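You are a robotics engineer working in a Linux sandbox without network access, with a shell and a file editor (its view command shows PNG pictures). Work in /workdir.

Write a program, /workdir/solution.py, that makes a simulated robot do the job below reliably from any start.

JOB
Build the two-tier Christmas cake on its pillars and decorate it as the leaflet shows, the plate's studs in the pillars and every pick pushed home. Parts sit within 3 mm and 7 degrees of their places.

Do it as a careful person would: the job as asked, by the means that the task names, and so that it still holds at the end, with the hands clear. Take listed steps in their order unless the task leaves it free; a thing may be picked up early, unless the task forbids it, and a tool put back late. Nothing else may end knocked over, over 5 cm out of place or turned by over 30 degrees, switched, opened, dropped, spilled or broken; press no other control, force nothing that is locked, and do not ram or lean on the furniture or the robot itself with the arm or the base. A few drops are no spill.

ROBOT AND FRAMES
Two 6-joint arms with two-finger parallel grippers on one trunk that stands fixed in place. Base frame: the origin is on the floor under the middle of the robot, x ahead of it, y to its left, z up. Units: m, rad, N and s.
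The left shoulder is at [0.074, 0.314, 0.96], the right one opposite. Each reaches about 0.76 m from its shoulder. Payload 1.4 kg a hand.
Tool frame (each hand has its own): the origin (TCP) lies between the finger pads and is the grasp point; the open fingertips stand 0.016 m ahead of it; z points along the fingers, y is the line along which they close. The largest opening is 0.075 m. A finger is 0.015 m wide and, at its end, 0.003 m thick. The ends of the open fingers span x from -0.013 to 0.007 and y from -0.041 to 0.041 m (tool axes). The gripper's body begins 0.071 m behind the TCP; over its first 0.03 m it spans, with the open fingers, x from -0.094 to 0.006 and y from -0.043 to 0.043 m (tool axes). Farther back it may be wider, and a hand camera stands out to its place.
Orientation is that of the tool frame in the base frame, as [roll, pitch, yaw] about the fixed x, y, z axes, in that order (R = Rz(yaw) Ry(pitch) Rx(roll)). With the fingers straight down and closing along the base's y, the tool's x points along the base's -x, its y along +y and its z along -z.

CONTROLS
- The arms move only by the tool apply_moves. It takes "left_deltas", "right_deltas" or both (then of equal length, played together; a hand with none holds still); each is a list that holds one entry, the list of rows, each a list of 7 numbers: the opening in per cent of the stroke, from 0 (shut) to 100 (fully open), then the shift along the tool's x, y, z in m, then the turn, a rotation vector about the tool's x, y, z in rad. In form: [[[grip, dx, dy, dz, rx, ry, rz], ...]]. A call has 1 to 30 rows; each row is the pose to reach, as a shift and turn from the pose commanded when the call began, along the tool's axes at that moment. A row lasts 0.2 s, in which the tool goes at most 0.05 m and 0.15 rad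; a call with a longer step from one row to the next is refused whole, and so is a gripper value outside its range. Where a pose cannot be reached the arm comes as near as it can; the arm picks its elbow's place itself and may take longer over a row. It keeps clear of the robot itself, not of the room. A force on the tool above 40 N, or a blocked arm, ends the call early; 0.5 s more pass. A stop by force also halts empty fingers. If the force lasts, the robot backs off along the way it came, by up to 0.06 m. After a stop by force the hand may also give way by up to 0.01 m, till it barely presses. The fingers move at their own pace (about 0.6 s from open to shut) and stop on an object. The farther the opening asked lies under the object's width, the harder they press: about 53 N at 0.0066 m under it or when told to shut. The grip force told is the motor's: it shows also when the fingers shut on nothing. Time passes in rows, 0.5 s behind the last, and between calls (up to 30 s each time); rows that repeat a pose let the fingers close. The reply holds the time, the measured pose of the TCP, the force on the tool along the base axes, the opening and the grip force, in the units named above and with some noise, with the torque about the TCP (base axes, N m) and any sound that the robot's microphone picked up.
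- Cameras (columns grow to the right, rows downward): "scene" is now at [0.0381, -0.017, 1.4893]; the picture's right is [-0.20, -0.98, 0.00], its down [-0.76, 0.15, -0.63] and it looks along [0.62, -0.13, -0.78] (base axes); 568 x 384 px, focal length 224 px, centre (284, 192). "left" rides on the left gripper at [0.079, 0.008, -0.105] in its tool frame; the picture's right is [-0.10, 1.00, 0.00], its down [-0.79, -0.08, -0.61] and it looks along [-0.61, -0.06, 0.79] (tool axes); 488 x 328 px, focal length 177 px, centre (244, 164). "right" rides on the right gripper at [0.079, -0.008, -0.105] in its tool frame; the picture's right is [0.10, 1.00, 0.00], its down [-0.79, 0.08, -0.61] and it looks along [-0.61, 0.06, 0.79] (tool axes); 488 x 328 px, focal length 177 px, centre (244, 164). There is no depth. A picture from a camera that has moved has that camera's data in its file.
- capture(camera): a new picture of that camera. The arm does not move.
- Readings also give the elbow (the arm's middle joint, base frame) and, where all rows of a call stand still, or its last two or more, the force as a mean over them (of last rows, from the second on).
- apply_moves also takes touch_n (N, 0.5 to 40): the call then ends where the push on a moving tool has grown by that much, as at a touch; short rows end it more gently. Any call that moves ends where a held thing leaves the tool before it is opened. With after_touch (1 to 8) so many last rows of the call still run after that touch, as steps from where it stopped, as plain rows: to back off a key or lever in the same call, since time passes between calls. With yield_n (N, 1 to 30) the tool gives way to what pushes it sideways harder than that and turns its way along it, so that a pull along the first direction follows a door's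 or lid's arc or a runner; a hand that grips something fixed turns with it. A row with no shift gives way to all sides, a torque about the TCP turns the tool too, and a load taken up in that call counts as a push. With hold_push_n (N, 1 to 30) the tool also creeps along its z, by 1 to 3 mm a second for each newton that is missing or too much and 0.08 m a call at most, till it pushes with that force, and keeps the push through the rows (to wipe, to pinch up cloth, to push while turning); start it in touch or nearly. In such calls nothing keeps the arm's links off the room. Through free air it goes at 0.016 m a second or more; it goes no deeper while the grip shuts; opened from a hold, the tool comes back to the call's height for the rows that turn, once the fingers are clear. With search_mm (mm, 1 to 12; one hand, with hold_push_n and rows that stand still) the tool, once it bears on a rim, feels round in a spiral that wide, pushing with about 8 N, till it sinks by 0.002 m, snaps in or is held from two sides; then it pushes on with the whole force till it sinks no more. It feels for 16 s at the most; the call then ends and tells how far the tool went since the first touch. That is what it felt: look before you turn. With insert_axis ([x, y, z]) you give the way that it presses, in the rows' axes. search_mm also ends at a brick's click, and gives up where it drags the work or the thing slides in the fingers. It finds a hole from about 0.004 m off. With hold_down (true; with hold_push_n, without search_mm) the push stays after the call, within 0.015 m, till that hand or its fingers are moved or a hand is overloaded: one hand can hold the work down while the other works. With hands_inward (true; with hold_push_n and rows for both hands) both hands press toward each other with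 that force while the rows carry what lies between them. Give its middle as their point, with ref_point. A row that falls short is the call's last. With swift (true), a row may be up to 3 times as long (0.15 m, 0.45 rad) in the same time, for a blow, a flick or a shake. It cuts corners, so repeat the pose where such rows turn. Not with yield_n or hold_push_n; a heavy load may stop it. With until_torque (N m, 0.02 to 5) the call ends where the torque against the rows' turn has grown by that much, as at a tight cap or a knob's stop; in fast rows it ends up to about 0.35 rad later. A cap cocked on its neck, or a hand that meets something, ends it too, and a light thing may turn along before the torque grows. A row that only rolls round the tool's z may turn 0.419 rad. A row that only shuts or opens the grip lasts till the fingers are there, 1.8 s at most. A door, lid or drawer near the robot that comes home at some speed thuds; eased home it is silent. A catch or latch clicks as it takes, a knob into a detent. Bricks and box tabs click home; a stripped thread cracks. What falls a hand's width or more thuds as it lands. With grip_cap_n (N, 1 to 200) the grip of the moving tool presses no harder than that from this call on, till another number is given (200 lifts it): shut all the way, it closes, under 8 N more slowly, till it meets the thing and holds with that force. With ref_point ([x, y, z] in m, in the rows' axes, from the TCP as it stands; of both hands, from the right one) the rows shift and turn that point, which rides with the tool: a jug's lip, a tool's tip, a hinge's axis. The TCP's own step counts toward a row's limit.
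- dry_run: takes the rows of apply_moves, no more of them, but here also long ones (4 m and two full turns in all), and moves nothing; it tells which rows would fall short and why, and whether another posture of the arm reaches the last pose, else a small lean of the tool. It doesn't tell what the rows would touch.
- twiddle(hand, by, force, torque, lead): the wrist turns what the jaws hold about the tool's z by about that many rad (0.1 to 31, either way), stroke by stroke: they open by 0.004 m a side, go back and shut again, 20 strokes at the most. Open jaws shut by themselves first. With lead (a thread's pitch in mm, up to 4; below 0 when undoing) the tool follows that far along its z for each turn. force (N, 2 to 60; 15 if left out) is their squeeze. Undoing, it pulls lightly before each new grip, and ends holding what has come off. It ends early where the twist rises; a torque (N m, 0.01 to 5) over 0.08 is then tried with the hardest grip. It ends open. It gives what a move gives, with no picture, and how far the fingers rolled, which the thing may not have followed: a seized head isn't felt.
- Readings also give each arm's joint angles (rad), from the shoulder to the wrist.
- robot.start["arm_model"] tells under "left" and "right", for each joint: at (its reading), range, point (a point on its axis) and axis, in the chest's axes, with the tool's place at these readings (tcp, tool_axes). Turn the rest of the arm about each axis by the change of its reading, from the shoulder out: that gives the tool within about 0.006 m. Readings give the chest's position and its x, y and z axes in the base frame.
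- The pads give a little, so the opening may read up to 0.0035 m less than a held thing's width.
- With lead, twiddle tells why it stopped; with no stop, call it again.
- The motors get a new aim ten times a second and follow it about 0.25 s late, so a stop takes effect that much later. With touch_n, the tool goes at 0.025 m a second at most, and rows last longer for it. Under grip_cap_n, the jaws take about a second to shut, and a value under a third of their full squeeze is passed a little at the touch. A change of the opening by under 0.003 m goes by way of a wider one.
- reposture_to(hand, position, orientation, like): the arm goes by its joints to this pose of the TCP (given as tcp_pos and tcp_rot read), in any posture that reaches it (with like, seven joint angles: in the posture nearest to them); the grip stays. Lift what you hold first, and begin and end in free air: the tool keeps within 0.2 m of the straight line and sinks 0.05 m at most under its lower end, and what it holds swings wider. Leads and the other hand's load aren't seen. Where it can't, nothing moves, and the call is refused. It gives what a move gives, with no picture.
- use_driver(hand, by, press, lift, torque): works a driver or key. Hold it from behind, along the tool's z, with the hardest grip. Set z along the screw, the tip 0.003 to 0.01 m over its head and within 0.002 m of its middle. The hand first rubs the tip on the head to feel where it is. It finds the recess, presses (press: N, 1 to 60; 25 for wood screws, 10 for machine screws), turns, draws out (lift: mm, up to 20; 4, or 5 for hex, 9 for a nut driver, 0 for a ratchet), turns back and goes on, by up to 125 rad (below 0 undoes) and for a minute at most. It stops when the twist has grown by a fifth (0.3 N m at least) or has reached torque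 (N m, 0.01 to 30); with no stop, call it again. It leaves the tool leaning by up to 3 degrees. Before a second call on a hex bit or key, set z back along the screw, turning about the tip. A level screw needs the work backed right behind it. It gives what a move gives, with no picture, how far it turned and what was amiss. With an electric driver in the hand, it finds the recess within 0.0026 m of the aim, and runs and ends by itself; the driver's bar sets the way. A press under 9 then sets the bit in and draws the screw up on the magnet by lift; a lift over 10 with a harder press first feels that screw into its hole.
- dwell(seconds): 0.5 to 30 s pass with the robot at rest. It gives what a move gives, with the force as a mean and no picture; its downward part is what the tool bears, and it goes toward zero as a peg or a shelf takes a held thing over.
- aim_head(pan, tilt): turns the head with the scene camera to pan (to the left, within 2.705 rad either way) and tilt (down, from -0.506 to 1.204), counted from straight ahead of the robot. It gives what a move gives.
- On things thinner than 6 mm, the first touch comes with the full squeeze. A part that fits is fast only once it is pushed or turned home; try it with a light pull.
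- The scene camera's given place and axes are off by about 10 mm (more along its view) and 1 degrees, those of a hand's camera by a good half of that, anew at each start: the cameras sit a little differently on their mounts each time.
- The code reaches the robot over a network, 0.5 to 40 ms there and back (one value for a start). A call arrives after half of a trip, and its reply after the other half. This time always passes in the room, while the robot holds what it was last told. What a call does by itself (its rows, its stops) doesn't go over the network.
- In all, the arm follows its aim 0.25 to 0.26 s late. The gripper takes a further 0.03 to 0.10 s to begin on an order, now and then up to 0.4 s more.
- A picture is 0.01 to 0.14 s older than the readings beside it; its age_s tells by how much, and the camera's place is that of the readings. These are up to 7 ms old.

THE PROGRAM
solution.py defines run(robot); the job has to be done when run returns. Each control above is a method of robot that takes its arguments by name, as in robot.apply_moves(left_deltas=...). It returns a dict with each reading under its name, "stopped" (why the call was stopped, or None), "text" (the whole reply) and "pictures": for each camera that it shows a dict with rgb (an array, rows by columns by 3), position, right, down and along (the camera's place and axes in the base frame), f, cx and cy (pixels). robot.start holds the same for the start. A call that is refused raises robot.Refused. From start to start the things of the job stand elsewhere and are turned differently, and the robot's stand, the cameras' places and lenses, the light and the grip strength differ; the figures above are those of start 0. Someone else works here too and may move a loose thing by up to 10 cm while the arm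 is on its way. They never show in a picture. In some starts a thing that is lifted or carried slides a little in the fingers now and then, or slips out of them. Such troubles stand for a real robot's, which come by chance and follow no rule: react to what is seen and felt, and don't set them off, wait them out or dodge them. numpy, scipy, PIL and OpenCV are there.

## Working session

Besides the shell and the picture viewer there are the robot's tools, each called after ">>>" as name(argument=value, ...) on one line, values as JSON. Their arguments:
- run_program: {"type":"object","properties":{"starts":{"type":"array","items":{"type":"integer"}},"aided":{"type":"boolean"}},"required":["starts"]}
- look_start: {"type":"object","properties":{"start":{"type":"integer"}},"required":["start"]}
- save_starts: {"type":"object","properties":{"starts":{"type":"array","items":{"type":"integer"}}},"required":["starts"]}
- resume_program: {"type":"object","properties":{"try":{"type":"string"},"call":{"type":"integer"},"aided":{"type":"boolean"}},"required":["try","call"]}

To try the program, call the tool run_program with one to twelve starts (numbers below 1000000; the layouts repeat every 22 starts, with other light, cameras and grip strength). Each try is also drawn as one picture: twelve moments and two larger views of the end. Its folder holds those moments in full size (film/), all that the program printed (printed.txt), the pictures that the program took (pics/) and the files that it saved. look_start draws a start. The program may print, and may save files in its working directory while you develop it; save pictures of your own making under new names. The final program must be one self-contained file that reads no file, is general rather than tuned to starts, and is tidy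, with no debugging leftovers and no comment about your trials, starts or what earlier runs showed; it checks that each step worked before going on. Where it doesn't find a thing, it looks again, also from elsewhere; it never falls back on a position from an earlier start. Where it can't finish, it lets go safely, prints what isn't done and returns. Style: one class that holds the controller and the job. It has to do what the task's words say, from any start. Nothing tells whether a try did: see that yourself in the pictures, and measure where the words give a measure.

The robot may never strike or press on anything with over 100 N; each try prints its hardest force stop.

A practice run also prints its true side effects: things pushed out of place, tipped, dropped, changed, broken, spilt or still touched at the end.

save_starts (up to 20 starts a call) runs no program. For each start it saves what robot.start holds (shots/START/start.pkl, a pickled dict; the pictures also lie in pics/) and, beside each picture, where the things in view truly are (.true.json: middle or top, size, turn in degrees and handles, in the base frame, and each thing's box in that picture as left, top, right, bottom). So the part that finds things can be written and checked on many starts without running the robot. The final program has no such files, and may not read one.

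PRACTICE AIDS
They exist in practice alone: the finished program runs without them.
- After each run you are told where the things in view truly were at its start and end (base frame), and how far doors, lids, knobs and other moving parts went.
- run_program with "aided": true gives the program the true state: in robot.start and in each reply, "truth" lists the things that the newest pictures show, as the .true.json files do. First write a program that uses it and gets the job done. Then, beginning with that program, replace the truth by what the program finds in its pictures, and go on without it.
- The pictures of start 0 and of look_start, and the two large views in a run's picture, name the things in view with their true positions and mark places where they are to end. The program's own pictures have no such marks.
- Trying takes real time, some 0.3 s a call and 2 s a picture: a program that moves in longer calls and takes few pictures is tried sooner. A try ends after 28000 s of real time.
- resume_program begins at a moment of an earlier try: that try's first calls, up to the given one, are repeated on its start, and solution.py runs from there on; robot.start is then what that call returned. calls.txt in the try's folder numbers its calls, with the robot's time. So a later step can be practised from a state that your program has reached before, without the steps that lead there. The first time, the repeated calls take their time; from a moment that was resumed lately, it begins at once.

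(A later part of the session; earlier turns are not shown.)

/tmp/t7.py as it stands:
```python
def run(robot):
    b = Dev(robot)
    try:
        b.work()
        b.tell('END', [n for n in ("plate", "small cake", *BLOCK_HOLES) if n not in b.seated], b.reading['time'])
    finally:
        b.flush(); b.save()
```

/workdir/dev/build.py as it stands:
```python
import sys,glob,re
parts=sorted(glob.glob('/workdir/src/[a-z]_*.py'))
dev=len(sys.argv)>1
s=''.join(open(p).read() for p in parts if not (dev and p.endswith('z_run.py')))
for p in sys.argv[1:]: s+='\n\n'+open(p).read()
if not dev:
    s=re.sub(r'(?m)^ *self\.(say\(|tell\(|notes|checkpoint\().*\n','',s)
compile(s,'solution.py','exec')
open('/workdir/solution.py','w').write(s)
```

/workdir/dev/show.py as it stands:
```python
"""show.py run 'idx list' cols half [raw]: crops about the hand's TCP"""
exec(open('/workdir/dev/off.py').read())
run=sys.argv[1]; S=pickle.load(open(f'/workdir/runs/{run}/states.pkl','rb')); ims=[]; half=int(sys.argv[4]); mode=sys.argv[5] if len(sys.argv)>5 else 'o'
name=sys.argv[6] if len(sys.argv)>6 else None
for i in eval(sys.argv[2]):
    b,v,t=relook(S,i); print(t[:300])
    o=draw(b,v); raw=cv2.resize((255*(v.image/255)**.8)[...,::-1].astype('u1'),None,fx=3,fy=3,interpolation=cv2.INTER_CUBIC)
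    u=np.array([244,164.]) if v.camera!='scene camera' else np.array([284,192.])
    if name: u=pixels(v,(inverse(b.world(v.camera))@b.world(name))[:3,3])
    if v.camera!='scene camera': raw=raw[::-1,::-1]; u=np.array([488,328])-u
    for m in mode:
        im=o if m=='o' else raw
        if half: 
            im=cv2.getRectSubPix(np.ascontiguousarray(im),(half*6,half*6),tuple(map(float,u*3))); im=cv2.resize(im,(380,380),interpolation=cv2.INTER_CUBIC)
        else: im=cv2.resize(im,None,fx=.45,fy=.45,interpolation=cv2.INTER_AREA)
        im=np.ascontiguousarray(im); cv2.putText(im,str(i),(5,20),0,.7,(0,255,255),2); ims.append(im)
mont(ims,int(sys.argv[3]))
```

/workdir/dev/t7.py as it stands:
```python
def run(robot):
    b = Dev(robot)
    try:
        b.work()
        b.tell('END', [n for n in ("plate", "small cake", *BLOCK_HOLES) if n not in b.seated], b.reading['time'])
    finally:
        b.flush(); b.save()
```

```bash
cd /workdir && python3 dev/build.py dev/harness.py dev/t7.py && python3 dev/names.py && rm -rf versions/src070 && cp -r src versions/src070; df -h /workdir | tail -1; du -sh runs
```

```text
undefined set()
self.? set()
unused {'felt', 'resumed', 'run', '__getattr__'}
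/dev/vda        252G   21G   62G  25% /
19G	runs
```

>>> run_program(starts=[133,134,135,136,137,138,139,140,141,142,143,149], aided=true)

```text
start 133: the program ran to its end; ended at 968 s after 728 calls; force stops 0; side effects: none; picture: runs/070_start133/film.png
truly, at the start (base frame, m): large fruit cake middle [0.556, -0.041, 0.783], turned -65.0 degrees; cake pillar middle [0.571, 0.332, 0.817], turned -77.0 degrees; holly pick middle [0.429, 0.293, 0.773], turned -77.0 degrees; cake pillar middle [0.585, 0.273, 0.817], turned -77.0 degrees; holly pick middle [0.442, 0.236, 0.773], turned -37.0 degrees; cake pillar middle [0.598, 0.215, 0.817], turned -77.0 degrees; holly pick middle [0.454, 0.178, 0.773], turned 3.0 degrees; sugar fir tree middle [0.498, 0.284, 0.792], turned -77.0 degrees; separator plate middle [0.472, -0.405, 0.763], turned -70.0 degrees; small fruit cake middle [0.633, -0.276, 0.77], turned -95.0 degrees; snowflake topper middle [0.514, 0.216, 0.789], turned -77.0 degrees; pillar block middle [0.517, 0.257, 0.758], turned -77.0 degrees
truly, at the end (base frame, m): large fruit cake middle [0.556, -0.041, 0.783], turned -64.0 degrees; holly pick middle [0.496, -0.073, 0.824], turned -134.0 degrees; holly pick middle [0.564, 0.029, 0.824], turned -54.0 degrees; cake pillar middle [0.513, -0.012, 0.825], turned -99.0 degrees; separator plate middle [0.557, -0.041, 0.912], turned -65.0 degrees; small fruit cake middle [0.557, -0.041, 0.932], turned -92.0 degrees; snowflake topper middle [0.557, -0.042, 0.975], turned -125.0 degrees; pillar block middle [0.517, 0.257, 0.758], turned -77.0 degrees
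The cake is built and decorated.

start 134: the program ran to its end; ended at 2157 s after 941 calls; force stops 0; side effects: tc pillar2 on the floor; picture: runs/070_start134/film.png
truly, at the start (base frame, m): large fruit cake middle [0.598, -0.034, 0.783], turned -73.0 degrees; cake pillar middle [0.634, 0.291, 0.817], turned -111.0 degrees; holly pick middle [0.495, 0.34, 0.773], turned -111.0 degrees; cake pillar middle [0.612, 0.235, 0.817], turned -111.0 degrees; holly pick middle [0.473, 0.286, 0.773], turned -71.0 degrees; cake pillar middle [0.59, 0.179, 0.817], turned -111.0 degrees; holly pick middle [0.45, 0.232, 0.773], turned -31.0 degrees; sugar fir tree middle [0.546, 0.293, 0.792], turned -111.0 degrees; separator plate middle [0.466, -0.339, 0.763], turned -94.0 degrees; small fruit cake middle [0.717, -0.264, 0.77], turned -73.0 degrees; snowflake topper middle [0.521, 0.228, 0.789], turned -111.0 degrees
truly, at the end (base frame, m): large fruit cake middle [0.598, -0.034, 0.783], turned -73.0 degrees; cake pillar middle [0.648, -0.019, 0.825], turned -141.0 degrees; holly pick middle [0.532, -0.058, 0.824], turned 178.0 degrees; cake pillar middle [0.612, 0.235, 0.817], turned -111.0 degrees; holly pick middle [0.616, 0.032, 0.824], turned -112.0 degrees; holly pick middle [0.651, -0.08, 0.824], turned -73.0 degrees; sugar fir tree middle [0.598, -0.034, 0.843], turned -137.0 degrees; separator plate middle [0.466, -0.339, 0.763], turned -94.0 degrees; small fruit cake middle [0.717, -0.264, 0.77], turned -73.0 degrees; snowflake topper middle [0.521, 0.228, 0.789], turned -111.0 degrees
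truly, parts that move: red bakery box inner wall turns from 90 (shut) to 0 (open) degrees: 0 at the start, 0 to 0 on the way, 0 at the end; red bakery box wall top turns from 90 (shut) to 0 (open) degrees: -0 at the start, -0 to -0 on the way, -0 at the end
Setback: the pillar 3 is not seen where it should be.
Setback: the pillar 3 cannot be found.
Setback: the pillar 3 cannot be found.
Setback: the pillar 3 cannot be found.
Setback: the pillar 3 cannot be found.
Setback: the pillar 3 cannot be found.
Setback: the pillar 3 cannot be found.
Giving up: it went wrong too often.
Not in place: plate, small cake, snowflake, pillar 2, pillar 3.

start 135: the program ran to its end; ended at 984 s after 725 calls; force stops 0; side effects: none; picture: runs/070_start135/film.png
truly, at the start (base frame, m): large fruit cake middle [0.551, -0.042, 0.783], turned -107.0 degrees; cake pillar middle [0.598, 0.283, 0.817], turned -109.0 degrees; holly pick middle [0.458, 0.327, 0.773], turned -109.0 degrees; cake pillar middle [0.578, 0.226, 0.817], turned -109.0 degrees; holly pick middle [0.438, 0.272, 0.773], turned -69.0 degrees; cake pillar middle [0.559, 0.17, 0.817], turned -109.0 degrees; holly pick middle [0.417, 0.217, 0.773], turned -29.0 degrees; sugar fir tree middle [0.511, 0.282, 0.792], turned -109.0 degrees; separator plate middle [0.488, -0.303, 0.763], turned -106.0 degrees; small fruit cake middle [0.671, -0.292, 0.77], turned -128.0 degrees; snowflake topper middle [0.488, 0.215, 0.789], turned -109.0 degrees; pillar block middle [0.512, 0.249, 0.758], turned -109.0 degrees
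truly, at the end (base frame, m): large fruit cake middle [0.551, -0.042, 0.783], turned -107.0 degrees; cake pillar middle [0.514, -0.077, 0.825], turned -152.0 degrees; holly pick middle [0.488, -0.024, 0.824], turned -128.0 degrees; cake pillar middle [0.54, 0.008, 0.825], turned -121.0 degrees; holly pick middle [0.57, -0.108, 0.824], turned -67.0 degrees; separator plate middle [0.55, -0.042, 0.912], turned -107.0 degrees; small fruit cake middle [0.55, -0.042, 0.932], turned -133.0 degrees; snowflake topper middle [0.55, -0.042, 0.975], turned -126.0 degrees; pillar block middle [0.512, 0.249, 0.758], turned -109.0 degrees
The cake is built and decorated.

start 136: the program ran to its end; ended at 987 s after 753 calls; force stops 0; side effects: none; picture: runs/070_start136/film.png
truly, at the start (base frame, m): large fruit cake middle [0.539, -0.044, 0.783], turned -70.0 degrees; cake pillar middle [0.604, 0.307, 0.817], turned -87.0 degrees; holly pick middle [0.458, 0.295, 0.773], turned -87.0 degrees; cake pillar middle [0.607, 0.247, 0.817], turned -87.0 degrees; holly pick middle [0.46, 0.237, 0.773], turned -47.0 degrees; cake pillar middle [0.61, 0.187, 0.817], turned -87.0 degrees; holly pick middle [0.461, 0.178, 0.773], turned -7.0 degrees; sugar fir tree middle [0.524, 0.273, 0.792], turned -87.0 degrees; separator plate middle [0.541, -0.447, 0.763], turned -102.0 degrees; small fruit cake middle [0.679, -0.271, 0.77], turned -102.0 degrees; snowflake topper middle [0.527, 0.203, 0.789], turned -87.0 degrees; pillar block middle [0.537, 0.243, 0.758], turned -87.0 degrees
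truly, at the end (base frame, m): large fruit cake middle [0.539, -0.045, 0.783], turned -70.0 degrees; cake pillar middle [0.529, -0.096, 0.825], turned -128.0 degrees; holly pick middle [0.554, 0.022, 0.824], turned -122.0 degrees; cake pillar middle [0.499, -0.011, 0.825], turned -116.0 degrees; holly pick middle [0.474, -0.065, 0.824], turned -20.0 degrees; separator plate middle [0.538, -0.045, 0.912], turned -71.0 degrees; small fruit cake middle [0.538, -0.044, 0.932], turned -95.0 degrees; snowflake topper middle [0.537, -0.044, 0.975], turned -129.0 degrees; pillar block middle [0.537, 0.243, 0.758], turned -87.0 degrees
The cake is built and decorated.

start 137: the program ran to its end; ended at 972 s after 712 calls; force stops 0; side effects: none; picture: runs/070_start137/film.png
truly, at the start (base frame, m): large fruit cake middle [0.564, -0.054, 0.783], turned -108.0 degrees; cake pillar middle [0.577, 0.324, 0.817], turned -85.0 degrees; holly pick middle [0.431, 0.306, 0.773], turned -85.0 degrees; cake pillar middle [0.582, 0.264, 0.817], turned -85.0 degrees; holly pick middle [0.435, 0.248, 0.773], turned -45.0 degrees; cake pillar middle [0.587, 0.204, 0.817], turned -85.0 degrees; holly pick middle [0.438, 0.189, 0.773], turned -5.0 degrees; sugar fir tree middle [0.498, 0.287, 0.792], turned -85.0 degrees; separator plate middle [0.463, -0.41, 0.763], turned -98.0 degrees; small fruit cake middle [0.627, -0.3, 0.77], turned -74.0 degrees; snowflake topper middle [0.504, 0.217, 0.789], turned -85.0 degrees; pillar block middle [0.512, 0.258, 0.758], turned -85.0 degrees
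truly, at the end (base frame, m): large fruit cake middle [0.564, -0.054, 0.783], turned -108.0 degrees; cake pillar middle [0.526, -0.089, 0.825], turned -120.0 degrees; holly pick middle [0.501, -0.031, 0.824], turned -68.0 degrees; cake pillar middle [0.553, -0.003, 0.825], turned -109.0 degrees; separator plate middle [0.565, -0.054, 0.912], turned -108.0 degrees; small fruit cake middle [0.566, -0.054, 0.932], turned -67.0 degrees; snowflake topper middle [0.567, -0.055, 0.975], turned -121.0 degrees; pillar block middle [0.512, 0.258, 0.758], turned -85.0 degrees
The cake is built and decorated.

start 138: the program ran to its end; ended at 1083 s after 821 calls; force stops 0; side effects: none; picture: runs/070_start138/film.png
truly, at the start (base frame, m): large fruit cake middle [0.617, -0.05, 0.783], turned -87.0 degrees; cake pillar middle [0.627, 0.241, 0.817], turned -99.0 degrees; holly pick middle [0.481, 0.259, 0.773], turned -99.0 degrees; cake pillar middle [0.617, 0.182, 0.817], turned -99.0 degrees; holly pick middle [0.471, 0.202, 0.773], turned -59.0 degrees; cake pillar middle [0.608, 0.123, 0.817], turned -99.0 degrees; holly pick middle [0.46, 0.144, 0.773], turned -19.0 degrees; sugar fir tree middle [0.541, 0.224, 0.792], turned -99.0 degrees; separator plate middle [0.483, -0.381, 0.763], turned -127.0 degrees; small fruit cake middle [0.66, -0.263, 0.77], turned -72.0 degrees; snowflake topper middle [0.53, 0.155, 0.789], turned -99.0 degrees
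truly, at the end (base frame, m): large fruit cake middle [0.617, -0.05, 0.783], turned -87.0 degrees; cake pillar middle [0.594, -0.096, 0.825], turned -135.0 degrees; cake pillar middle [0.589, -0.006, 0.825], turned -118.0 degrees; holly pick middle [0.551, -0.053, 0.824], turned -65.0 degrees; separator plate middle [0.618, -0.05, 0.912], turned -87.0 degrees; small fruit cake middle [0.617, -0.049, 0.932], turned -62.0 degrees; snowflake topper middle [0.618, -0.049, 0.975], turned -126.0 degrees
The cake is built and decorated.

start 139: the program ran to its end; ended at 1073 s after 827 calls; force stops 0; side effects: none; picture: runs/070_start139/film.png
truly, at the start (base frame, m): large fruit cake middle [0.538, -0.015, 0.783], turned -97.0 degrees; cake pillar middle [0.598, 0.312, 0.817], turned -90.0 degrees; holly pick middle [0.451, 0.307, 0.773], turned -90.0 degrees; cake pillar middle [0.598, 0.252, 0.817], turned -90.0 degrees; holly pick middle [0.45, 0.249, 0.773], turned -50.0 degrees; cake pillar middle [0.598, 0.192, 0.817], turned -90.0 degrees; holly pick middle [0.448, 0.19, 0.773], turned -10.0 degrees; sugar fir tree middle [0.516, 0.282, 0.792], turned -90.0 degrees; separator plate middle [0.478, -0.338, 0.763], turned -85.0 degrees; small fruit cake middle [0.679, -0.235, 0.77], turned -55.0 degrees; snowflake topper middle [0.516, 0.212, 0.789], turned -90.0 degrees; pillar block middle [0.528, 0.252, 0.758], turned -90.0 degrees
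truly, at the end (base frame, m): large fruit cake middle [0.539, -0.015, 0.783], turned -96.0 degrees; cake pillar middle [0.518, 0.032, 0.825], turned -106.0 degrees; cake pillar middle [0.508, -0.057, 0.825], turned -118.0 degrees; holly pick middle [0.471, -0.005, 0.824], turned -5.0 degrees; separator plate middle [0.54, -0.016, 0.912], turned -97.0 degrees; small fruit cake middle [0.541, -0.016, 0.932], turned -75.0 degrees; snowflake topper middle [0.541, -0.016, 0.975], turned -124.0 degrees; pillar block middle [0.528, 0.252, 0.758], turned -90.0 degrees
The cake is built and decorated.

start 140: the program ran to its end; ended at 963 s after 709 calls; force stops 0; side effects: none; picture: runs/070_start140/film.png
truly, at the start (base frame, m): large fruit cake middle [0.568, -0.075, 0.783], turned -85.0 degrees; cake pillar middle [0.634, 0.303, 0.817], turned -97.0 degrees; holly pick middle [0.488, 0.317, 0.773], turned -97.0 degrees; cake pillar middle [0.627, 0.243, 0.817], turned -97.0 degrees; holly pick middle [0.48, 0.259, 0.773], turned -57.0 degrees; cake pillar middle [0.619, 0.184, 0.817], turned -97.0 degrees; holly pick middle [0.471, 0.201, 0.773], turned -17.0 degrees; sugar fir tree middle [0.549, 0.284, 0.792], turned -97.0 degrees; separator plate middle [0.47, -0.36, 0.763], turned -107.0 degrees; small fruit cake middle [0.632, -0.303, 0.77], turned -74.0 degrees; snowflake topper middle [0.54, 0.214, 0.789], turned -97.0 degrees
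truly, at the end (base frame, m): large fruit cake middle [0.568, -0.075, 0.783], turned -85.0 degrees; cake pillar middle [0.546, -0.123, 0.825], turned -143.0 degrees; cake pillar middle [0.538, -0.033, 0.825], turned -130.0 degrees; holly pick middle [0.502, -0.081, 0.824], turned -74.0 degrees; separator plate middle [0.567, -0.076, 0.912], turned -85.0 degrees; small fruit cake middle [0.568, -0.076, 0.932], turned -71.0 degrees; snowflake topper middle [0.568, -0.076, 0.975], turned -129.0 degrees
The cake is built and decorated.

start 141: the program ran to its end; ended at 1058 s after 797 calls; force stops 0; side effects: none; picture: runs/070_start141/film.png
truly, at the start (base frame, m): large fruit cake middle [0.575, -0.053, 0.783], turned -89.0 degrees; cake pillar middle [0.643, 0.268, 0.817], turned -102.0 degrees; holly pick middle [0.498, 0.294, 0.773], turned -102.0 degrees; cake pillar middle [0.63, 0.209, 0.817], turned -102.0 degrees; holly pick middle [0.485, 0.237, 0.773], turned -62.0 degrees; cake pillar middle [0.618, 0.15, 0.817], turned -102.0 degrees; holly pick middle [0.471, 0.18, 0.773], turned -22.0 degrees; sugar fir tree middle [0.556, 0.256, 0.792], turned -102.0 degrees; separator plate middle [0.531, -0.439, 0.763], turned -121.0 degrees; small fruit cake middle [0.664, -0.27, 0.77], turned -79.0 degrees; snowflake topper middle [0.542, 0.187, 0.789], turned -102.0 degrees
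truly, at the end (base frame, m): large fruit cake middle [0.575, -0.053, 0.783], turned -89.0 degrees; cake pillar middle [0.55, -0.099, 0.825], turned -143.0 degrees; cake pillar middle [0.548, -0.009, 0.825], turned -124.0 degrees; holly pick middle [0.509, -0.054, 0.824], turned -66.0 degrees; separator plate middle [0.574, -0.053, 0.912], turned -89.0 degrees; small fruit cake middle [0.574, -0.053, 0.932], turned -67.0 degrees; snowflake topper middle [0.574, -0.053, 0.975], turned -119.0 degrees
Setback: the pillar 1 is not home.
Setback: the plate is not seen where it should be.
The cake is built and decorated.

start 142: the program ran to its end; ended at 973 s after 730 calls; force stops 0; side effects: none; picture: runs/070_start142/film.png
truly, at the start (base frame, m): large fruit cake middle [0.577, 0.008, 0.783], turned -103.0 degrees; cake pillar middle [0.595, 0.316, 0.817], turned -100.0 degrees; holly pick middle [0.449, 0.336, 0.773], turned -100.0 degrees; cake pillar middle [0.584, 0.256, 0.817], turned -100.0 degrees; holly pick middle [0.438, 0.279, 0.773], turned -60.0 degrees; cake pillar middle [0.574, 0.197, 0.817], turned -100.0 degrees; holly pick middle [0.426, 0.221, 0.773], turned -20.0 degrees; sugar fir tree middle [0.509, 0.3, 0.792], turned -100.0 degrees; separator plate middle [0.477, -0.314, 0.763], turned -91.0 degrees; small fruit cake middle [0.64, -0.24, 0.77], turned -78.0 degrees; snowflake topper middle [0.497, 0.231, 0.789], turned -100.0 degrees
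truly, at the end (base frame, m): large fruit cake middle [0.577, 0.008, 0.783], turned -103.0 degrees; cake pillar middle [0.562, 0.058, 0.825], turned -128.0 degrees; holly pick middle [0.512, 0.024, 0.824], turned -64.0 degrees; cake pillar middle [0.542, -0.03, 0.825], turned -121.0 degrees; holly pick middle [0.6, -0.056, 0.824], turned -65.0 degrees; separator plate middle [0.577, 0.008, 0.912], turned -103.0 degrees; small fruit cake middle [0.577, 0.008, 0.932], turned -77.0 degrees; snowflake topper middle [0.577, 0.007, 0.975], turned -123.0 degrees; pillar block middle [0.515, 0.268, 0.758], turned -100.0 degrees
The cake is built and decorated.

start 143: the program ran to its end; ended at 971 s after 705 calls; force stops 0; side effects: none; picture: runs/070_start143/film.png
truly, at the start (base frame, m): large fruit cake middle [0.543, -0.044, 0.783], turned -97.0 degrees; cake pillar middle [0.574, 0.332, 0.817], turned -62.0 degrees; holly pick middle [0.446, 0.259, 0.773], turned -62.0 degrees; cake pillar middle [0.602, 0.279, 0.817], turned -62.0 degrees; holly pick middle [0.473, 0.207, 0.773], turned -22.0 degrees; cake pillar middle [0.63, 0.226, 0.817], turned -62.0 degrees; holly pick middle [0.499, 0.154, 0.773], turned 18.0 degrees; sugar fir tree middle [0.515, 0.267, 0.792], turned -62.0 degrees; separator plate middle [0.525, -0.454, 0.763], turned -108.0 degrees; small fruit cake middle [0.674, -0.285, 0.77], turned -89.0 degrees; snowflake topper middle [0.548, 0.205, 0.789], turned -62.0 degrees; pillar block middle [0.54, 0.246, 0.758], turned -62.0 degrees
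truly, at the end (base frame, m): large fruit cake middle [0.543, -0.044, 0.783], turned -97.0 degrees; holly pick middle [0.477, -0.035, 0.824], turned -66.0 degrees; cake pillar middle [0.512, -0.086, 0.825], turned -100.0 degrees; cake pillar middle [0.522, 0.004, 0.825], turned -90.0 degrees; separator plate middle [0.543, -0.044, 0.912], turned -96.0 degrees; small fruit cake middle [0.543, -0.044, 0.932], turned -89.0 degrees; snowflake topper middle [0.544, -0.044, 0.975], turned -129.0 degrees
The cake is built and decorated.

start 149: the program ran to its end; ended at 1110 s after 809 calls; force stops 0; side effects: tc upper on the floor; picture: runs/070_start149/film.png
truly, at the start (base frame, m): large fruit cake middle [0.596, -0.071, 0.783], turned -83.0 degrees; cake pillar middle [0.622, 0.253, 0.817], turned -92.0 degrees; holly pick middle [0.474, 0.254, 0.773], turned -92.0 degrees; cake pillar middle [0.619, 0.193, 0.817], turned -92.0 degrees; holly pick middle [0.471, 0.196, 0.773], turned -52.0 degrees; cake pillar middle [0.617, 0.133, 0.817], turned -92.0 degrees; holly pick middle [0.467, 0.137, 0.773], turned -12.0 degrees; sugar fir tree middle [0.538, 0.226, 0.792], turned -92.0 degrees; separator plate middle [0.542, -0.444, 0.763], turned -88.0 degrees; small fruit cake middle [0.647, -0.292, 0.77], turned -81.0 degrees; snowflake topper middle [0.536, 0.156, 0.789], turned -92.0 degrees
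truly, at the end (base frame, m): large fruit cake middle [0.596, -0.071, 0.783], turned -83.0 degrees; cake pillar middle [0.576, -0.119, 0.825], turned -135.0 degrees; holly pick middle [0.625, -0.009, 0.824], turned -122.0 degrees; cake pillar middle [0.564, -0.03, 0.825], turned -116.0 degrees; holly pick middle [0.531, -0.078, 0.824], turned -62.0 degrees; sugar fir tree middle [0.596, -0.071, 0.843], turned -112.0 degrees; separator plate middle [0.595, -0.07, 0.912], turned -83.0 degrees; small fruit cake middle [0.208, -1.383, 0.048], turned -79.0 degrees; snowflake topper middle [0.536, 0.156, 0.789], turned -92.0 degrees
Setback: the small cake slides in the hands.
Setback: the small cake is not seen where it should be.
Setback: the small cake is not on the plate.
Setback: the small cake cannot be found.
Setback: the small cake cannot be found.
Setback: the small cake cannot be found.
Setback: the small cake cannot be found.
Giving up: it went wrong too often.
Not in place: small cake, snowflake.
```

```bash
cd /workdir; grep -n "TROUBLE" -B12 -A2 runs/070_start134/log.txt | head -18 | cut -c1-230; echo; grep -n "== plan" -A60 runs/070_start149/log.txt | grep -v "steer" | cut -c1-215 | head -48
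```

```text
52-#107 c318 grip 202.0 31.9
53-#109 c321 in hand 20.2 [1.4 -3.6 -2.1 -3.0 -1.0 -0.6] true [0.634, 0.291, 0.858] tilt 0 yaw -112.0 | est 0.6562 0.2676 0.8577 lean 2.5 yaw -114
54-#111 c325 tip [-5.1 2.4 21.6] lean [2.2 1.1 -0.9] [-2.5, 0.1, 0.3] true [0.65, -0.017, 0.922] tilt 2 yaw -142.0 | est 0.6624 -0.0416 0.9218 lean 2.3 yaw -146
55-#113 c328 tip [-1.1 0.1 14.6] lean [0.1 0.5 -0.8] [-3.6, 1.5, -1.1] true [0.648, -0.019, 0.915] tilt 0 yaw -142.0 | est 0.6598 -0.0439 0.9149 lean 0.5 yaw -146
56-#115 c336 tip [1.4 -3.5 1.5] lean [-0.7 -0.3 -0.4] [0.2, 0.4, 0.3] true [0.645, -0.018, 0.902] tilt 1 yaw -141.0 | est 0.6569 -0.0426 0.9018 lean 0.9 yaw -145
57-#117 c343 tip [-0.3 1.2 1.7] lean [0.1 -0.1 0.4] [-3.6, 0.8, -0.8] true [0.648, -0.02, 0.902] tilt 0 yaw -141.0 | est 0.6602 -0.0447 0.9020 lean 0.0 yaw -145
58-#119 c351 tip [-0.5 0.8 -4.7] lean [0.3 -0.0 0.4] [-0.1, -0.4, 0.8] true [0.648, -0.02, 0.896] tilt 0 yaw -141.0 | est 0.6598 -0.0442 0.8956 lean 0.2 yaw -145
59-#121 c377 tip [-0.1 1.0 -74.9] lean [0.1 0.1 0.3] [-2.2, 2.1, 1.5] true [0.648, -0.019, 0.825] tilt 0 yaw -141.0 | est 0.6597 -0.0448 0.8246 lean 0.2 yaw -145
60-#123 c382 == pillar 1 [-0.3 0.9 0.2 0.1 0.5 -0.4] true [0.648, -0.019, 0.825] tilt 0 yaw -141.0 | est 0.6602 -0.0442 0.8254 lean 0.6 yaw -145
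61-#123 c382 == pillar 3 left tilt 70 cost 1.22 507.4
62-#127 c396 at grasp [-0.6 0.9 -0.9 -0.3 -0.3 -0.1]
63-#127 c397 grip 202.0 32.4
64:#130 c401 == TROUBLE the pillar 3 is not seen where it should be 540.3
65-#130 c401 checkpoint trouble401
66-#132 c411 == tried pillar 3 False true [0.407, 0.135, 0.966] tilt 25 yaw -98.0 | est 0.3974 0.1333 1.0297 lean 105.4 yaw 157
--
89-#161 c475 stray [341.0 279.5 750.4] []
90-#162 c477 stray [386.6 340.8 749.5] []

108:#208 c690 == plan [427.0 -220.0 740.0 -15.0 59.0] 838.3
109-#210 c696 lag 31.0 [1.7 -0.4 2.8] [4.8, -0.5, -0.1]
110-#210 c697 lag 16.0 [3.2 -0.5 -0.3] [-3.8, -0.3, 1.2]
111-#210 c698 lag 10.0 [3.7 -0.2 1.9] [0.7, -0.9, -1.0]
112-#210 c699 lag 10.0 [5.7 -0.1 2.7] [2.7, -1.1, -1.0]
113-#211 c704 == dragged [427.0 -220.0 740.0] true [0.424, -0.217, 0.77] tilt 0 yaw -86.0 | est 0.4239 -0.2209 0.7702 lean 0.0 yaw -0
114-#211 c704 lift cost -36.3
115:#211 c704 == plan [423.9 -220.9 740.1 -15.0 59.0] 885.4
116-#211 c704 carry cost 110.6 0.0
117-#211 c704 == high [423.9 -220.9 790.1 -15.0 75.0] [423.9 -140.9 955.9 -15.0 75.0] [597.6 -77.9 955.9 0.0 75.0]
118-#213 c713 carry [423.5 -222.1 740.1] 20.0 0.0 span 121.2 (array([-1.8, -1.5, -2.8]), [-0.1, -0.4, 0.9]) (array([1.3, -1.1, 1.4]), [-0.7, 0.6, 0.8])
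119-#215 c716 carry [423.4 -222.1 740.1] 12.0 0.0 span 103.8 (array([0.9, 0.3, -0.5]), [-1.5, 2.0, 0.7]) (array([1.0, 0.2, 0.4]), [-0.3, 0.7, -0.8])
120-#215 c717 carry [423.4 -222.1 740.1] 0.0 6.5 span 73.3 (array([2.1, 4.2, -4.6]), [0.9, 8.0, 3.2]) (array([1.5, -2.6, -1.1]), [-0.4, -4.9, 0.8])
121-#215 c718 carry [423.9 -220.9 790.1] 0.0 6.5 span 72.7 (array([2.0, 5.8, -2.0]), [4.0, 3.2, -3.3]) (array([2.4, -2.0, 2.0]), [-1.2, -4.6, -3.7])
122-#217 c720 held [-165.2 -148.1 -116.4] [-2.0 -9.4 -18.0] [20.4 -1.1 -40.1 0.2 -9.9 -5.1] span 76.0 true [0.429, -0.217, 0.811] tilt 10 yaw -85.0 | est 0.4276 -0.2247 0.8114 lean 9.6 yaw -18 930.8
123-#217 c720 == TROUBLE in hands 76.0
124-#217 c721 carry [423.9 -220.9 802.2] 0.0 6.5 span 73.4 (array([0.8, 5.0, -4.4]), [2.4, 4.5, -3.5]) (array([1.5, -2.3, 1.9]), [-0.7, -5.7, -3.3])
125-#217 c722 carry [423.4 -222.1 747.2] 0.0 6.5 span 67.6 (array([1.5, 8.5, -10.4]), [-0.2, 9.5, 1.3]) (array([1.0, -4.4, -3.1]), [-3.0, -4.5, -0.9])
126-#217 c723 let go 73.6 [1.5, 1.9, 0.9] [-1.6, -1.7, 0.6]
127-#217 c724 let go 83.5 [3.3, -1.2, -0.9] [-1.8, -0.4, 1.2]
128-#217 c725 let go 97.9 [3.7, -1.7, -1.2] [-0.9, 0.8, 1.6]
129-#217 c726 carry [423.4 -222.1 747.2] 20.0 0.0 span 119.3 (array([1.1, -0.9, 3.6]), [0.8, -0.8, -0.4]) (array([0.2, -1.4, 0.1]), [1.0, -0.7, -1.1])
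130-#217 c726 == TROUBLE the small cake slides in the hands 944.8
131-#217 c726 checkpoint trouble726
132-#217 c734 lift cost -35.9
133:#217 c734 == plan [426.0 -223.2 740.0 -15.0 59.0] 972.0
134-#217 c734 carry cost 110.3 0.0
135-#217 c734 == high [426.0 -223.2 790.0 -15.0 75.0] [426.0 -143.2 955.7 -15.0 75.0] [597.8 -78.2 955.7 0.0 75.0]
136-#220 c742 carry [426.5 -223.4 740.1] 20.0 0.0 span 119.3 (array([-0.5, 1.9, -3.8]), [0.7, 0.6, 1.1]) (array([-0.4, 1.1, 0.6]), [-0.9, 0.7, 0.0])
137-#222 c745 carry [426.6 -223.3 740.0] 12.0 0.0 span 101.1 (array([0.7, 0.1, -1.2]), [-3.0, 1.7, 0.6]) (array([0.1, -2.5, -0.3]), [0.5, -0.5, -2.1])
138-#222 c746 carry [426.6 -223.3 740.0] 0.0 6.5 span 73.0 (array([1.8, 3.5, -4.4]), [-0.6, 7.5, 3.3]) (array([0.9, -3.3, -1.9]), [0.4, -5.6, 0.3])
139-#222 c747 carry [426.0 -223.2 790.0] 0.0 6.5 span 72.2 (array([1.6, 4.2, -0.8]), [4.2, 2.9, -4.3]) (array([-0.8, -3.2, -0.0]), [-0.9, -3.6, -3.7])
140-#224 c749 held [-169.1 -146.3 -116.9] [-0.1 1.0 -15.5] [11.8 1.2 -40.9 3.5 0.8 -3.0] span 76.0 true [0.43, -0.217, 0.811] tilt 1 yaw -83.0 | est 0.4292 -0.2247 0.8113 lean 1.0 yaw -16 1013.2
141-#224 c750 carry [426.0 -143.2 963.6] 0.0 6.5 span 73.4 (array([2.8, 3.8, -5.6]), [1.5, 3.3, -3.0]) (array([1.9, -2.9, -0.2]), [-2.2, -4.8, -2.9])
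142-#226 c752 held [-166.4 -64.2 53.9] [1.7 -6.2 -19.6] [17.6 0.5 -46.4 0.3 -6.2 -6.8] span 73.9 true [0.427, -0.138, 0.981] tilt 6 yaw -83.0 | est 0.4281 -0.1431 0.9819 lean 6.4 yaw -20 1019.0
143-c753 == SOUND ['heard: thud, thud, thud']
144-#226 c753 carry [597.8 -78.2 969.1] 0.0 6.5 span 55.2 (array([6.0, 12.0, -17.3]), [-3.5, 2.8, 0.1]) (array([7.6, -12.5, -15.0]), [-4.1, 0.2, -1.2])
145-#230 c757 == TROUBLE in hands 55.1
146-#230 c758 carry [597.8 -78.2 974.1] 0.0 6.5 span 53.3 (array([6.7, 13.6, -15.2]), [0.6, -0.5, 0.7]) (array([6.6, -12.8, -10.8]), [-1.7, -0.1, -0.5])
147-#230 c759 let go 68.0 [1.7, -0.8, 0.3] [-3.4, 0.1, -0.5]
148-#230 c760 let go 88.0 [3.1, -1.6, -0.5] [-3.7, 1.0, -0.1]
149-#230 c761 let go 105.2 [3.9, -1.3, -0.2] [-3.7, 1.7, -0.9]
150-#230 c762 carry [597.8 -78.2 969.1] 20.0 0.0 span 119.8 (array([0.1, -0.8, 3.4]), [-0.1, -0.9, -1.3]) (array([0.5, -0.9, 2.2]), [0.1, -0.1, -1.6])
151-#230 c762 == TROUBLE the small cake is not seen where it should be 1036.1
152-#230 c762 checkpoint trouble762
153-#233 c774 == tried small cake False unseen
154-#233 c775 == tried small cake False unseen
155-#233 c775 == TROUBLE the small cake is not on the plate 1069.3
```

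```bash
cd /workdir && cat runs/070_start134/calls.txt | sed -n 395,412p | cut -c1-200; grep -n "SOUND" runs/070_start134/log.txt | head; sed -n 64,72p runs/070_start134/log.txt | cut -c1-200; awk 'NR>=127 && NR<=133' runs/070_start134/fits.txt | grep -o "^#[0-9]* c[0-9]* [a-z]*\|pillar3:[^ ]*" | tr '\n' ' '; python3 dev/show.py 070_start134 '[126,127,128,129,130]' 5 100 o | cut -c1-50
```

```text
395 532.3 s apply_moves
396 532.4 s capture
397 535.6 s apply_moves
398 535.7 s capture
399 540.3 s apply_moves
400 540.3 s capture
401 540.8 s capture
402 542.7 s dwell
403 545.7 s apply_moves
404 551.9 s apply_moves
405 557.8 s apply_moves
406 558.9 s aim_head
407 558.9 s capture
408 564.4 s apply_moves
409 570.9 s apply_moves
410 571.0 s capture
411 571.4 s capture
412 583.3 s apply_moves
67:c414 == SOUND ['heard: thud']
#130 c401 == TROUBLE the pillar 3 is not seen where it should be 540.3
#130 c401 checkpoint trouble401
#132 c411 == tried pillar 3 False true [0.407, 0.135, 0.966] tilt 25 yaw -98.0 | est 0.3974 0.1333 1.0297 lean 105.4 yaw 157
c414 == SOUND ['heard: thud']
#134 c418 stray [374.3 118.0 750.5] [array([347.6, 112.5, 749.5]), array([349.2, 100.9, 749.8]), array([355.7, 161.6, 750.5])]
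#135 c421 == tried pillar 3 False true [0.612, 0.235, 0.817] tilt 0 yaw -111.0 | est 0.2935 0.1400 0.8144 lean 157.7 yaw -40
#136 c423 stray [568.7 142.1 785.6] []
#137 c425 stray [353.7 61.2 1022.1] []
#139 c429 stray [352.0 53.0 750.0] [array([349.5, 54.5, 750.2])]
#126 c396 left pillar3:156/0.62/1.0! pillar3:156/0.62/0.9 #127 c398 left pillar3:137/0.62/2.3! pillar3:137/0.62/2.3 #128 c400 left pillar3:137/0.50/0.7! pillar3:137/0.49/0.8! pillar3:136/0.51/0.4! #129 c401 left pillar3:137/0.50/0.4! pillar3:137/0.50/0.4! pillar3:137/0.50/0.3! #130 c407 scene #131 c410 right #132 c411 left pillar3:55/0.38/3.6 pillar3:55/0.38/3.6! #126 left left:124/0.98/0.7 ALL:572/0.77/1.2 cake:
#127 left left:97/0.93/0.6 ALL:411/0.81/1.2 cake:4
#128 left left:97/1.00/0.5 ALL:331/0.82/1.1 cake:1
#129 left left:97/1.00/0.5 ALL:329/0.82/0.9 cake:1
#130 scene ALL:584/0.86/4.8 cake:130/1.00/1.7 bloc
```

View /tmp/z.png

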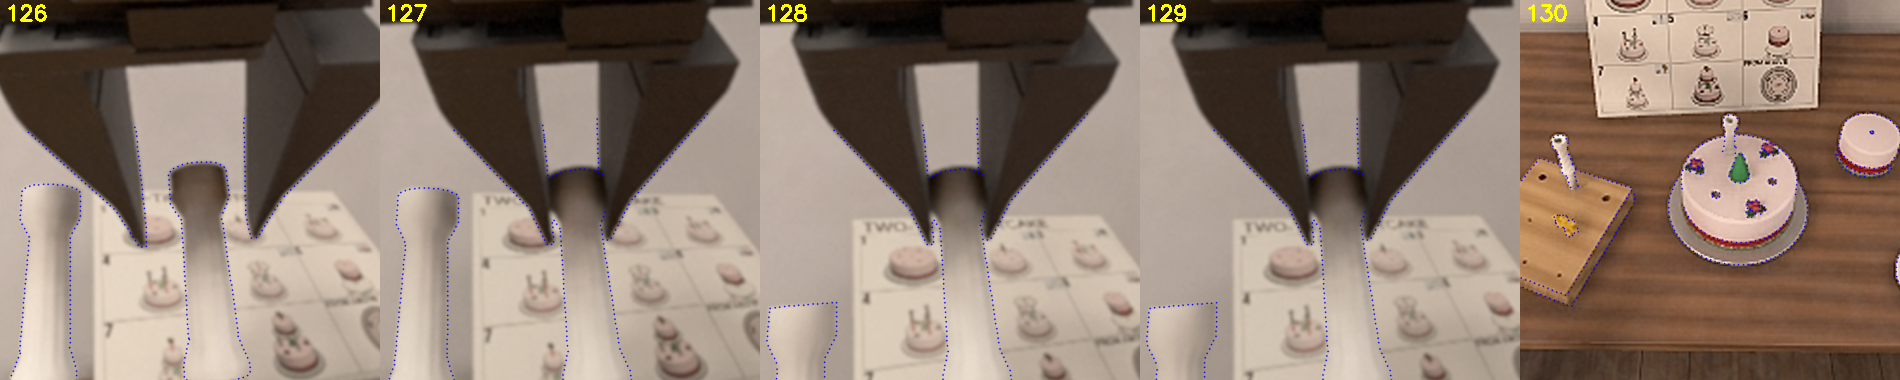

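```bash
cd /workdir && cat src/i_rescue.py; python3 dev/show.py 070_start134 '[131,132]' 4 0 or | cut -c1-400
```

```text
    # ------------------------------------------------------------ finding a part that has gone astray

    def weigh(self, view, name):
        """Adds to a view how much each pixel speaks for each solid of a part, unless another thing accounts for it."""
        view.from_world, solids = inverse(self.world(view.camera)), MODELS[kind_of(name)]
        scene = [(thing.solids, view.from_world @ self.world(other)) for other, thing in self.things.items() if other != name]
        height, width = view.image.shape[:2]
        view.depth, shown = (column.reshape(height, width)
                             for column in cast(rays(view, np.mgrid[:width, :height].T.reshape(-1, 2)), scene))
        evidence = {}
        for colour in {body.colour for body in solids}:
            alike = next(group for group in (WHITES, TRIMMINGS, (colour,)) if colour in group)
            known = cv2.dilate(np.isin(shown, alike).astype("u1"), np.ones((5, 5)))
            evidence[colour] = likeness("white" if colour in WHITES else colour, view.image) * (1 - 0.65 * known) - 0.35
        view.evidence = np.stack([np.zeros((height, width)), *(evidence[body.colour] for body in solids)])
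        return view

    def strays(self, view, near):
        """Where over the table a weighed view shows patches of its part's main colour, in order of distance from near."""
        count, labels, sizes, centres = cv2.connectedComponentsWithStats((view.evidence[-1] > 0.05).astype("u1"))
        points = []
        for label in range(1, count):
            depths = np.sort(view.depth[labels == label]) - 0.012
            nearest, usual = depths[0], depths[len(depths) // 2]
            for depth in (nearest, usual) if nearest < usual - 0.04 else (usual,):
                if np.isfinite(depth) and 20 < sizes[label, -1] * (depth / MM / view.focal) ** 2 < 4000:
                    points.append(place(inverse(view.from_world), depth * rays(view, centres[[label]])[0]))
        points = [point for point in points if self.table_edge - 0.02 < point[0] < 0.78 and abs(point[1]) < 0.6
                  and self.gap(point[None], [*STANDING, *BLOCK_HOLES, "table"]) > 0.03]
        return sorted(points, key=lambda point: length(point - near))

    def glance(self, camera, name):
        view = self.picture(camera)
        self.take_in(view)
        return self.weigh(view, name)

    def peer(self, name, point, way=1):
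        """A weighed view down at point, swung outward or the other way; the scene camera's if no hand can see it."""
        for hand in sorted(HANDS, key=lambda hand: -SIDE[hand] * point[1]):
            for T in self.vantages(hand, point, (20, 10, 32, 0), (40 * way, 25 * way, 10 * way)):
                if self.gap(np.linspace(point, place(T, self.things[hand + " camera"].T[:3, 3]), 20)[2:], [hand]) > 8 * MM:
                    self.travel(hand, T)
                    return self.glance(hand, name)
        return self.glance("scene", name)

    def try_out(self, view, name, guesses, sigmas):
        """Takes a lost part in at the best of the guesses (parent and pose) if the view bears that out."""
        thing, last = self.things[name], self.world(name)

        def support(guess):
            self.reset(name, *guess, sigmas)
            return (self.fit(view, name) or Record(support=0)).support

        thing.solids = MODELS[kind_of(name)]
        self.reset(name, *max(guesses, key=support), sigmas)
        found = self.observe(view, name, 0.55)
        self.tell('tried', name, found, self.truth_of(name))
        if not found:
            thing.solids = ()
            self.reset(name, None, last, sigmas)
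        return found

    def recognise(self, name, views, point, parent):
        """Whether two views show a part near point, however it is turned."""
        T, view = search_pose(views, MODELS[kind_of(name)], point), views[-1]
        found = T is not None and self.try_out(view, name, [(view.camera, view.from_world @ T)], spread(2, 6))
        self.attach(name, parent)
        return found

    def find_in_hand(self, name, hand):
        self.travel(hand, pose((0.45, 0.12 * SIDE[hand], 1.02), hand_axes(0, 45 * DEG)))
        point = place(self.world(hand), 0.01 * UP)
        self.watch(OTHER[hand], point, [self.world(hand)])
        return self.recognise(name, [self.glance(camera, name) for camera in (OTHER[hand], hand)], point, hand)

    def find_in_hole(self, name, last):
        """Looks into the nearest free hole, where the part may have stayed."""
        holes = [("block", np.array(hole[:3]) * MM) for hole in BLOCK_HOLES.values()]
        holes += [("cake", hole * MM) for hole in (CENTRE_HOLE, *HOLLY_HOLES, *PILLAR_SEATS)]
        holes += [("small cake", SMALL_TOP * MM * UP)]
        carrier, hole = min(holes, key=lambda hole: length(place(self.world(hole[0]), hole[1]) - last))
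        point = place(self.world(carrier), hole + 0.005 * UP)
        if length((point - last)[:2]) > 0.06 or self.gap(point[None], [carrier]) < 2 * MM:
            return False
        guesses = [(carrier, upright(hole, yaw * DEG)) for yaw in range(0, 180, 15)]
        return self.try_out(self.peer(name, point), name, guesses, spread((1, 1, 4), (3, 3, 8)))

    def find_fallen(self, name, last):
        """Scans the table from the head, then from where the part was last and from behind what may hide it."""
        cake, block = (self.world(thing)[:3, 3] for thing in ("cake", "block"))
        hidden = [last, cake + (0.13, 0.06, 0.01), block + (0.12, 0, 0.01), block + (0, 0.15, 0.01), cake + (0.1, -0.13, 0.01)]
        tried = []
        for spot, way in ((None, 0), *product(hidden, (1, -1))):
            view = self.peer(name, spot, way) if way else self.glance("scene", name)
            for point in self.strays(view, last)[:3]:
                if all(length(point - old) > 0.02 for old in tried):
                    tried.append(point)
                    first = self.peer(name, point)
                    near = [stray for stray in self.strays(first, point) if length(stray - point) < 0.06]
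                    self.say('stray', point * 1e3, [p * 1e3 for p in near])
                    if near and self.recognise(name, [first, self.peer(name, near[0], -1)], near[0], None):
                        return True
        return False

    def recover(self, name):
        """Finds a part anew, be it in a hand, in a hole or anywhere on the table."""
        holder = self.things[name].parent
        self.things[name].solids = ()
        if holder in HANDS:
            if self.find_in_hand(name, holder):
                return
            self.put_down(holder)
        last = self.world(name)[:3, 3]
        self.attach(name, None)
        if not (self.find_in_hole(name, last) or self.find_fallen(name, last)):
            raise Trouble(f"the {name} cannot be found")

    # ------------------------------------------------------------ getting a proper grip on it

    def leeway(self, hand, axes, point):
        """About how far the wrist stays from its limits, in rad, for many orientations of the hand at a point."""
        base, shoulder = self.arms[hand].points[:2]
        x, z = axes[..., 0], axes[..., 2]
        wrist = point - 0.166 * z - 0.044 * x - (*base[:2], shoulder[2])
        radius = length(wrist[:, :2])
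        ahead = wrist * [1, 1, 0] / radius[:, None]
        pitch, yaw = np.arctan2(z[:, 2], (z * ahead).sum(1)), np.arcsin(np.cross(ahead, z)[:, 2])
        roll = np.arccos(np.clip(np.sin(pitch) * (x * ahead).sum(1) - np.cos(pitch) * x[:, 2], -1, 1))
        far, high = radius - 0.02 - 0.074 * np.cos(pitch), wrist[:, 2] - 0.074 * np.sin(pitch)
        stretch = np.hypot(far, high) / 0.516
        forearm = np.arctan2(high, far) - np.arccos(np.minimum(stretch, 1)) - 0.24
        return np.min([1.53 - abs(yaw), 1.53 - abs(forearm - pitch), 2.06 - roll, 5 * (1 - stretch)], axis=0)

    def seatings(self, name, hand, carrier, seat):
        """What it costs a hand to put a part into a seat, for each tilt of the fingers at which it can."""
        kind = KINDS[kind_of(name)]
        plans = {tilt: self.plan([hold(name, hand, kind, next(grasps(kind, tilt)), 1.5 * tilt * DEG)], carrier, seat) for tilt in TILTS}
        return {tilt: plan.cost for tilt, plan in plans.items() if plan}

    def plan_pick_up(self, name, givers):
        """The best way to pick up a fallen part: from below and with one of the givers, else just to lay it elsewhere."""
        pinch, kind, T, options = PINCHES[kind_of(name)], KINDS[kind_of(name)], self.world(name), []
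        bodies = [body for body in MODELS[kind_of(name)] if body.middle[2] > 0]
        ways = [(kind, grasp, 4.0) for tilt in range(-120, 121, 10) for grasp in grasps(kind, tilt)]
        ways += [(pinch, grasp, 0.002 * abs(tilt - 180)) for tilt in range(80, 281, 10) for grasp in grasps(pinch, tilt)]
        for hand, (grip, grasp, cost) in product(HANDS, ways):
            askew, (_, sideways, upward, _) = self.askew(hand, T @ grasp), (T @ grasp)[2]
            if upward < -0.1 and askew < 115 * DEG:
                cost += 0.3 * (askew ** 2 + sideways ** 2) + 3 * (grip is pinch and hand not in givers)
                options.append(Record(name=name, hand=hand, kind=grip, grasp=grasp, away=-UP, cost=cost))

        def hardships(option):
            fouls = option.kind is pinch and distance_to(bodies, place(option.grasp, hand_skin(pinch.width[1])), 0.01) < 2 * MM
            yield np.inf if fouls else 0.0
            yield self.access(option, T, 35)

        best = cheapest(options, hardships)
        if not best:
            raise Trouble(f"no hand can get at the {name}")
        return best

    def plan_hand_over(self, name, seatings):
        """How the free hand can take a held part at one of the tilts that suit its seat, and where it is offered."""
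        giver, held, kind = self.things[name].parent, self.things[name].T, KINDS[kind_of(name)]
        taker, turns, options = OTHER[giver], Rotation.random(8000, random_state=0).as_matrix(), []
        meetings = []
        for count, height in enumerate((0.22, 0.28, 0.34)):
            point = np.array([0.5, self.world("cake")[1, 3], TABLE_Z + height])
            leeway = self.leeway(giver, turns, point)
            meetings.append((point, turns[leeway > 0.1], leeway[leeway > 0.1], 0.1 * count))
        for tilt in seatings:
            for grasp in grasps(kind, tilt):
                points = [place(held @ grasp @ pose(back * away_from(grasp)), hand_skin(opening))
                          for back, opening in ((0, kind.snug or kind.opening), (0.015, kind.opening), (0.04, kind.opening))]
                room = distance_to(self.things[giver].solids, np.vstack(points), 0.01)
                for point, axes, leeway, cost in meetings if room > 1.5 * MM else ():
                    both = np.minimum(leeway, self.leeway(taker, axes @ (held @ grasp)[:3, :3], point + axes @ (held @ grasp)[:3, 3]))
                    for index in np.argsort(-both)[:4]:
                        options.append(hold(name, taker, kind, grasp, cost + seatings[tilt] - 100 * room - 3 * min(both[index], 0.35)))
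                        options[-1].offer = pose(point, axes[index])

        def hardships(option):
            yield self.hardship(giver, [option.offer, option.offer @ pose(-0.05 * UP)], 0.02, [name], 0.03, 0.02)
            poses = [option.offer @ held @ option.grasp @ pose(back * option.away) for back in (0, 0.07)]
            yield self.hardship(taker, poses, kind.opening * MM, [name], 0.03, 0.02)

        return cheapest(options, hardships)

    def regrasp(self, name, carrier, seat):
        """Picks up a fallen part and passes it to the other hand, or else lays it where it is easier to get at."""
        seatings = {hand: self.seatings(name, hand, carrier, seat) for hand in HANDS}
        if self.things[name].parent is None:
            plan = self.plan_pick_up(name, [hand for hand in HANDS if seatings[OTHER[hand]]])
            self.tell('pick up', plan.hand, 180 - lean_of(plan.grasp) / DEG, 'cost', plan.cost * 100, self.reading['time'])
            self.lift(plan, self.take(plan))
        giver = self.things[name].parent
        plan = self.plan_hand_over(name, seatings[OTHER[giver]])
        if not plan:
            self.put_down(giver)
            raise Trouble(f"the {name} cannot be passed on as it was held")
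        self.tell('hand over', 180 - lean_of(plan.grasp) / DEG, 'cost', plan.cost * 100, self.reading['time'])
        self.park(plan.hand)
        self.travel(giver, plan.offer)
        self.slacken(giver, 1)
        cameras = self.take(plan)
        self.set_grip(giver, self.arms[giver].opening + 0.012)
        self.withdraw(giver, -0.05 * UP)
        self.slacken(plan.hand, 2)
        self.see([name], *cameras)

    def put_down(self, hand):
        """Lays a hand's load on a free spot of the table, if possible within reach of both hands."""
        self.park(hand)
        here = self.world(hand)
        drop = place(here, self.hand_points(hand))[:, 2].min() - TABLE_Z - 0.005
        for y, x, side in product(np.arange(0.04, 0.55, 0.03), (0.08, 0.12, 0.18), (SIDE[hand], -SIDE[hand])):
            point = np.array([self.table_edge + x, side * y, here[2, 3] - drop])
            turn = self.outward(hand, point) - self.outward(hand, here[:3, 3])
            T = pose(point, rotation(turn * UP) @ here[:3, :3])
            if self.joints_for(hand, T) is not None and self.room(hand, T, ["table", *HANDS]) > 0.03:
                self.travel(hand, T)
                return self.release(hand, None)
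        raise Trouble("there is no free spot on the table")
#131 right right:135/0.94/0.5 ALL:200/0.94/0.8 cake:18/1.00/0.1 block:88/0.97/0.4 left:42/0.71/4.2 snowflake:22/0.82/0.4 pillar1:26/0.81/0.7 pillar2:40/0.96/0.5 pillar3:84/0.99/0.7
#132 left left:97/1.00/0.5 ALL:571/0.80/1.2 cake:154/0.94/0.9 block:81/0.95/0.5 smallcake:101/0.61/1.6! right:58/0.98/3.3 tree:35/0.93/0.7 snowflake:21/0.84/0.5 holly1:45/0.65/0.9! holly2:29/0.70/1.1! holly3:17/0.41/1.3! pillar1:35/0.64/0.9! pillar2:54/1.00/0.7 pillar3:139/0.85/0.6 smallcake:101/0.6
```

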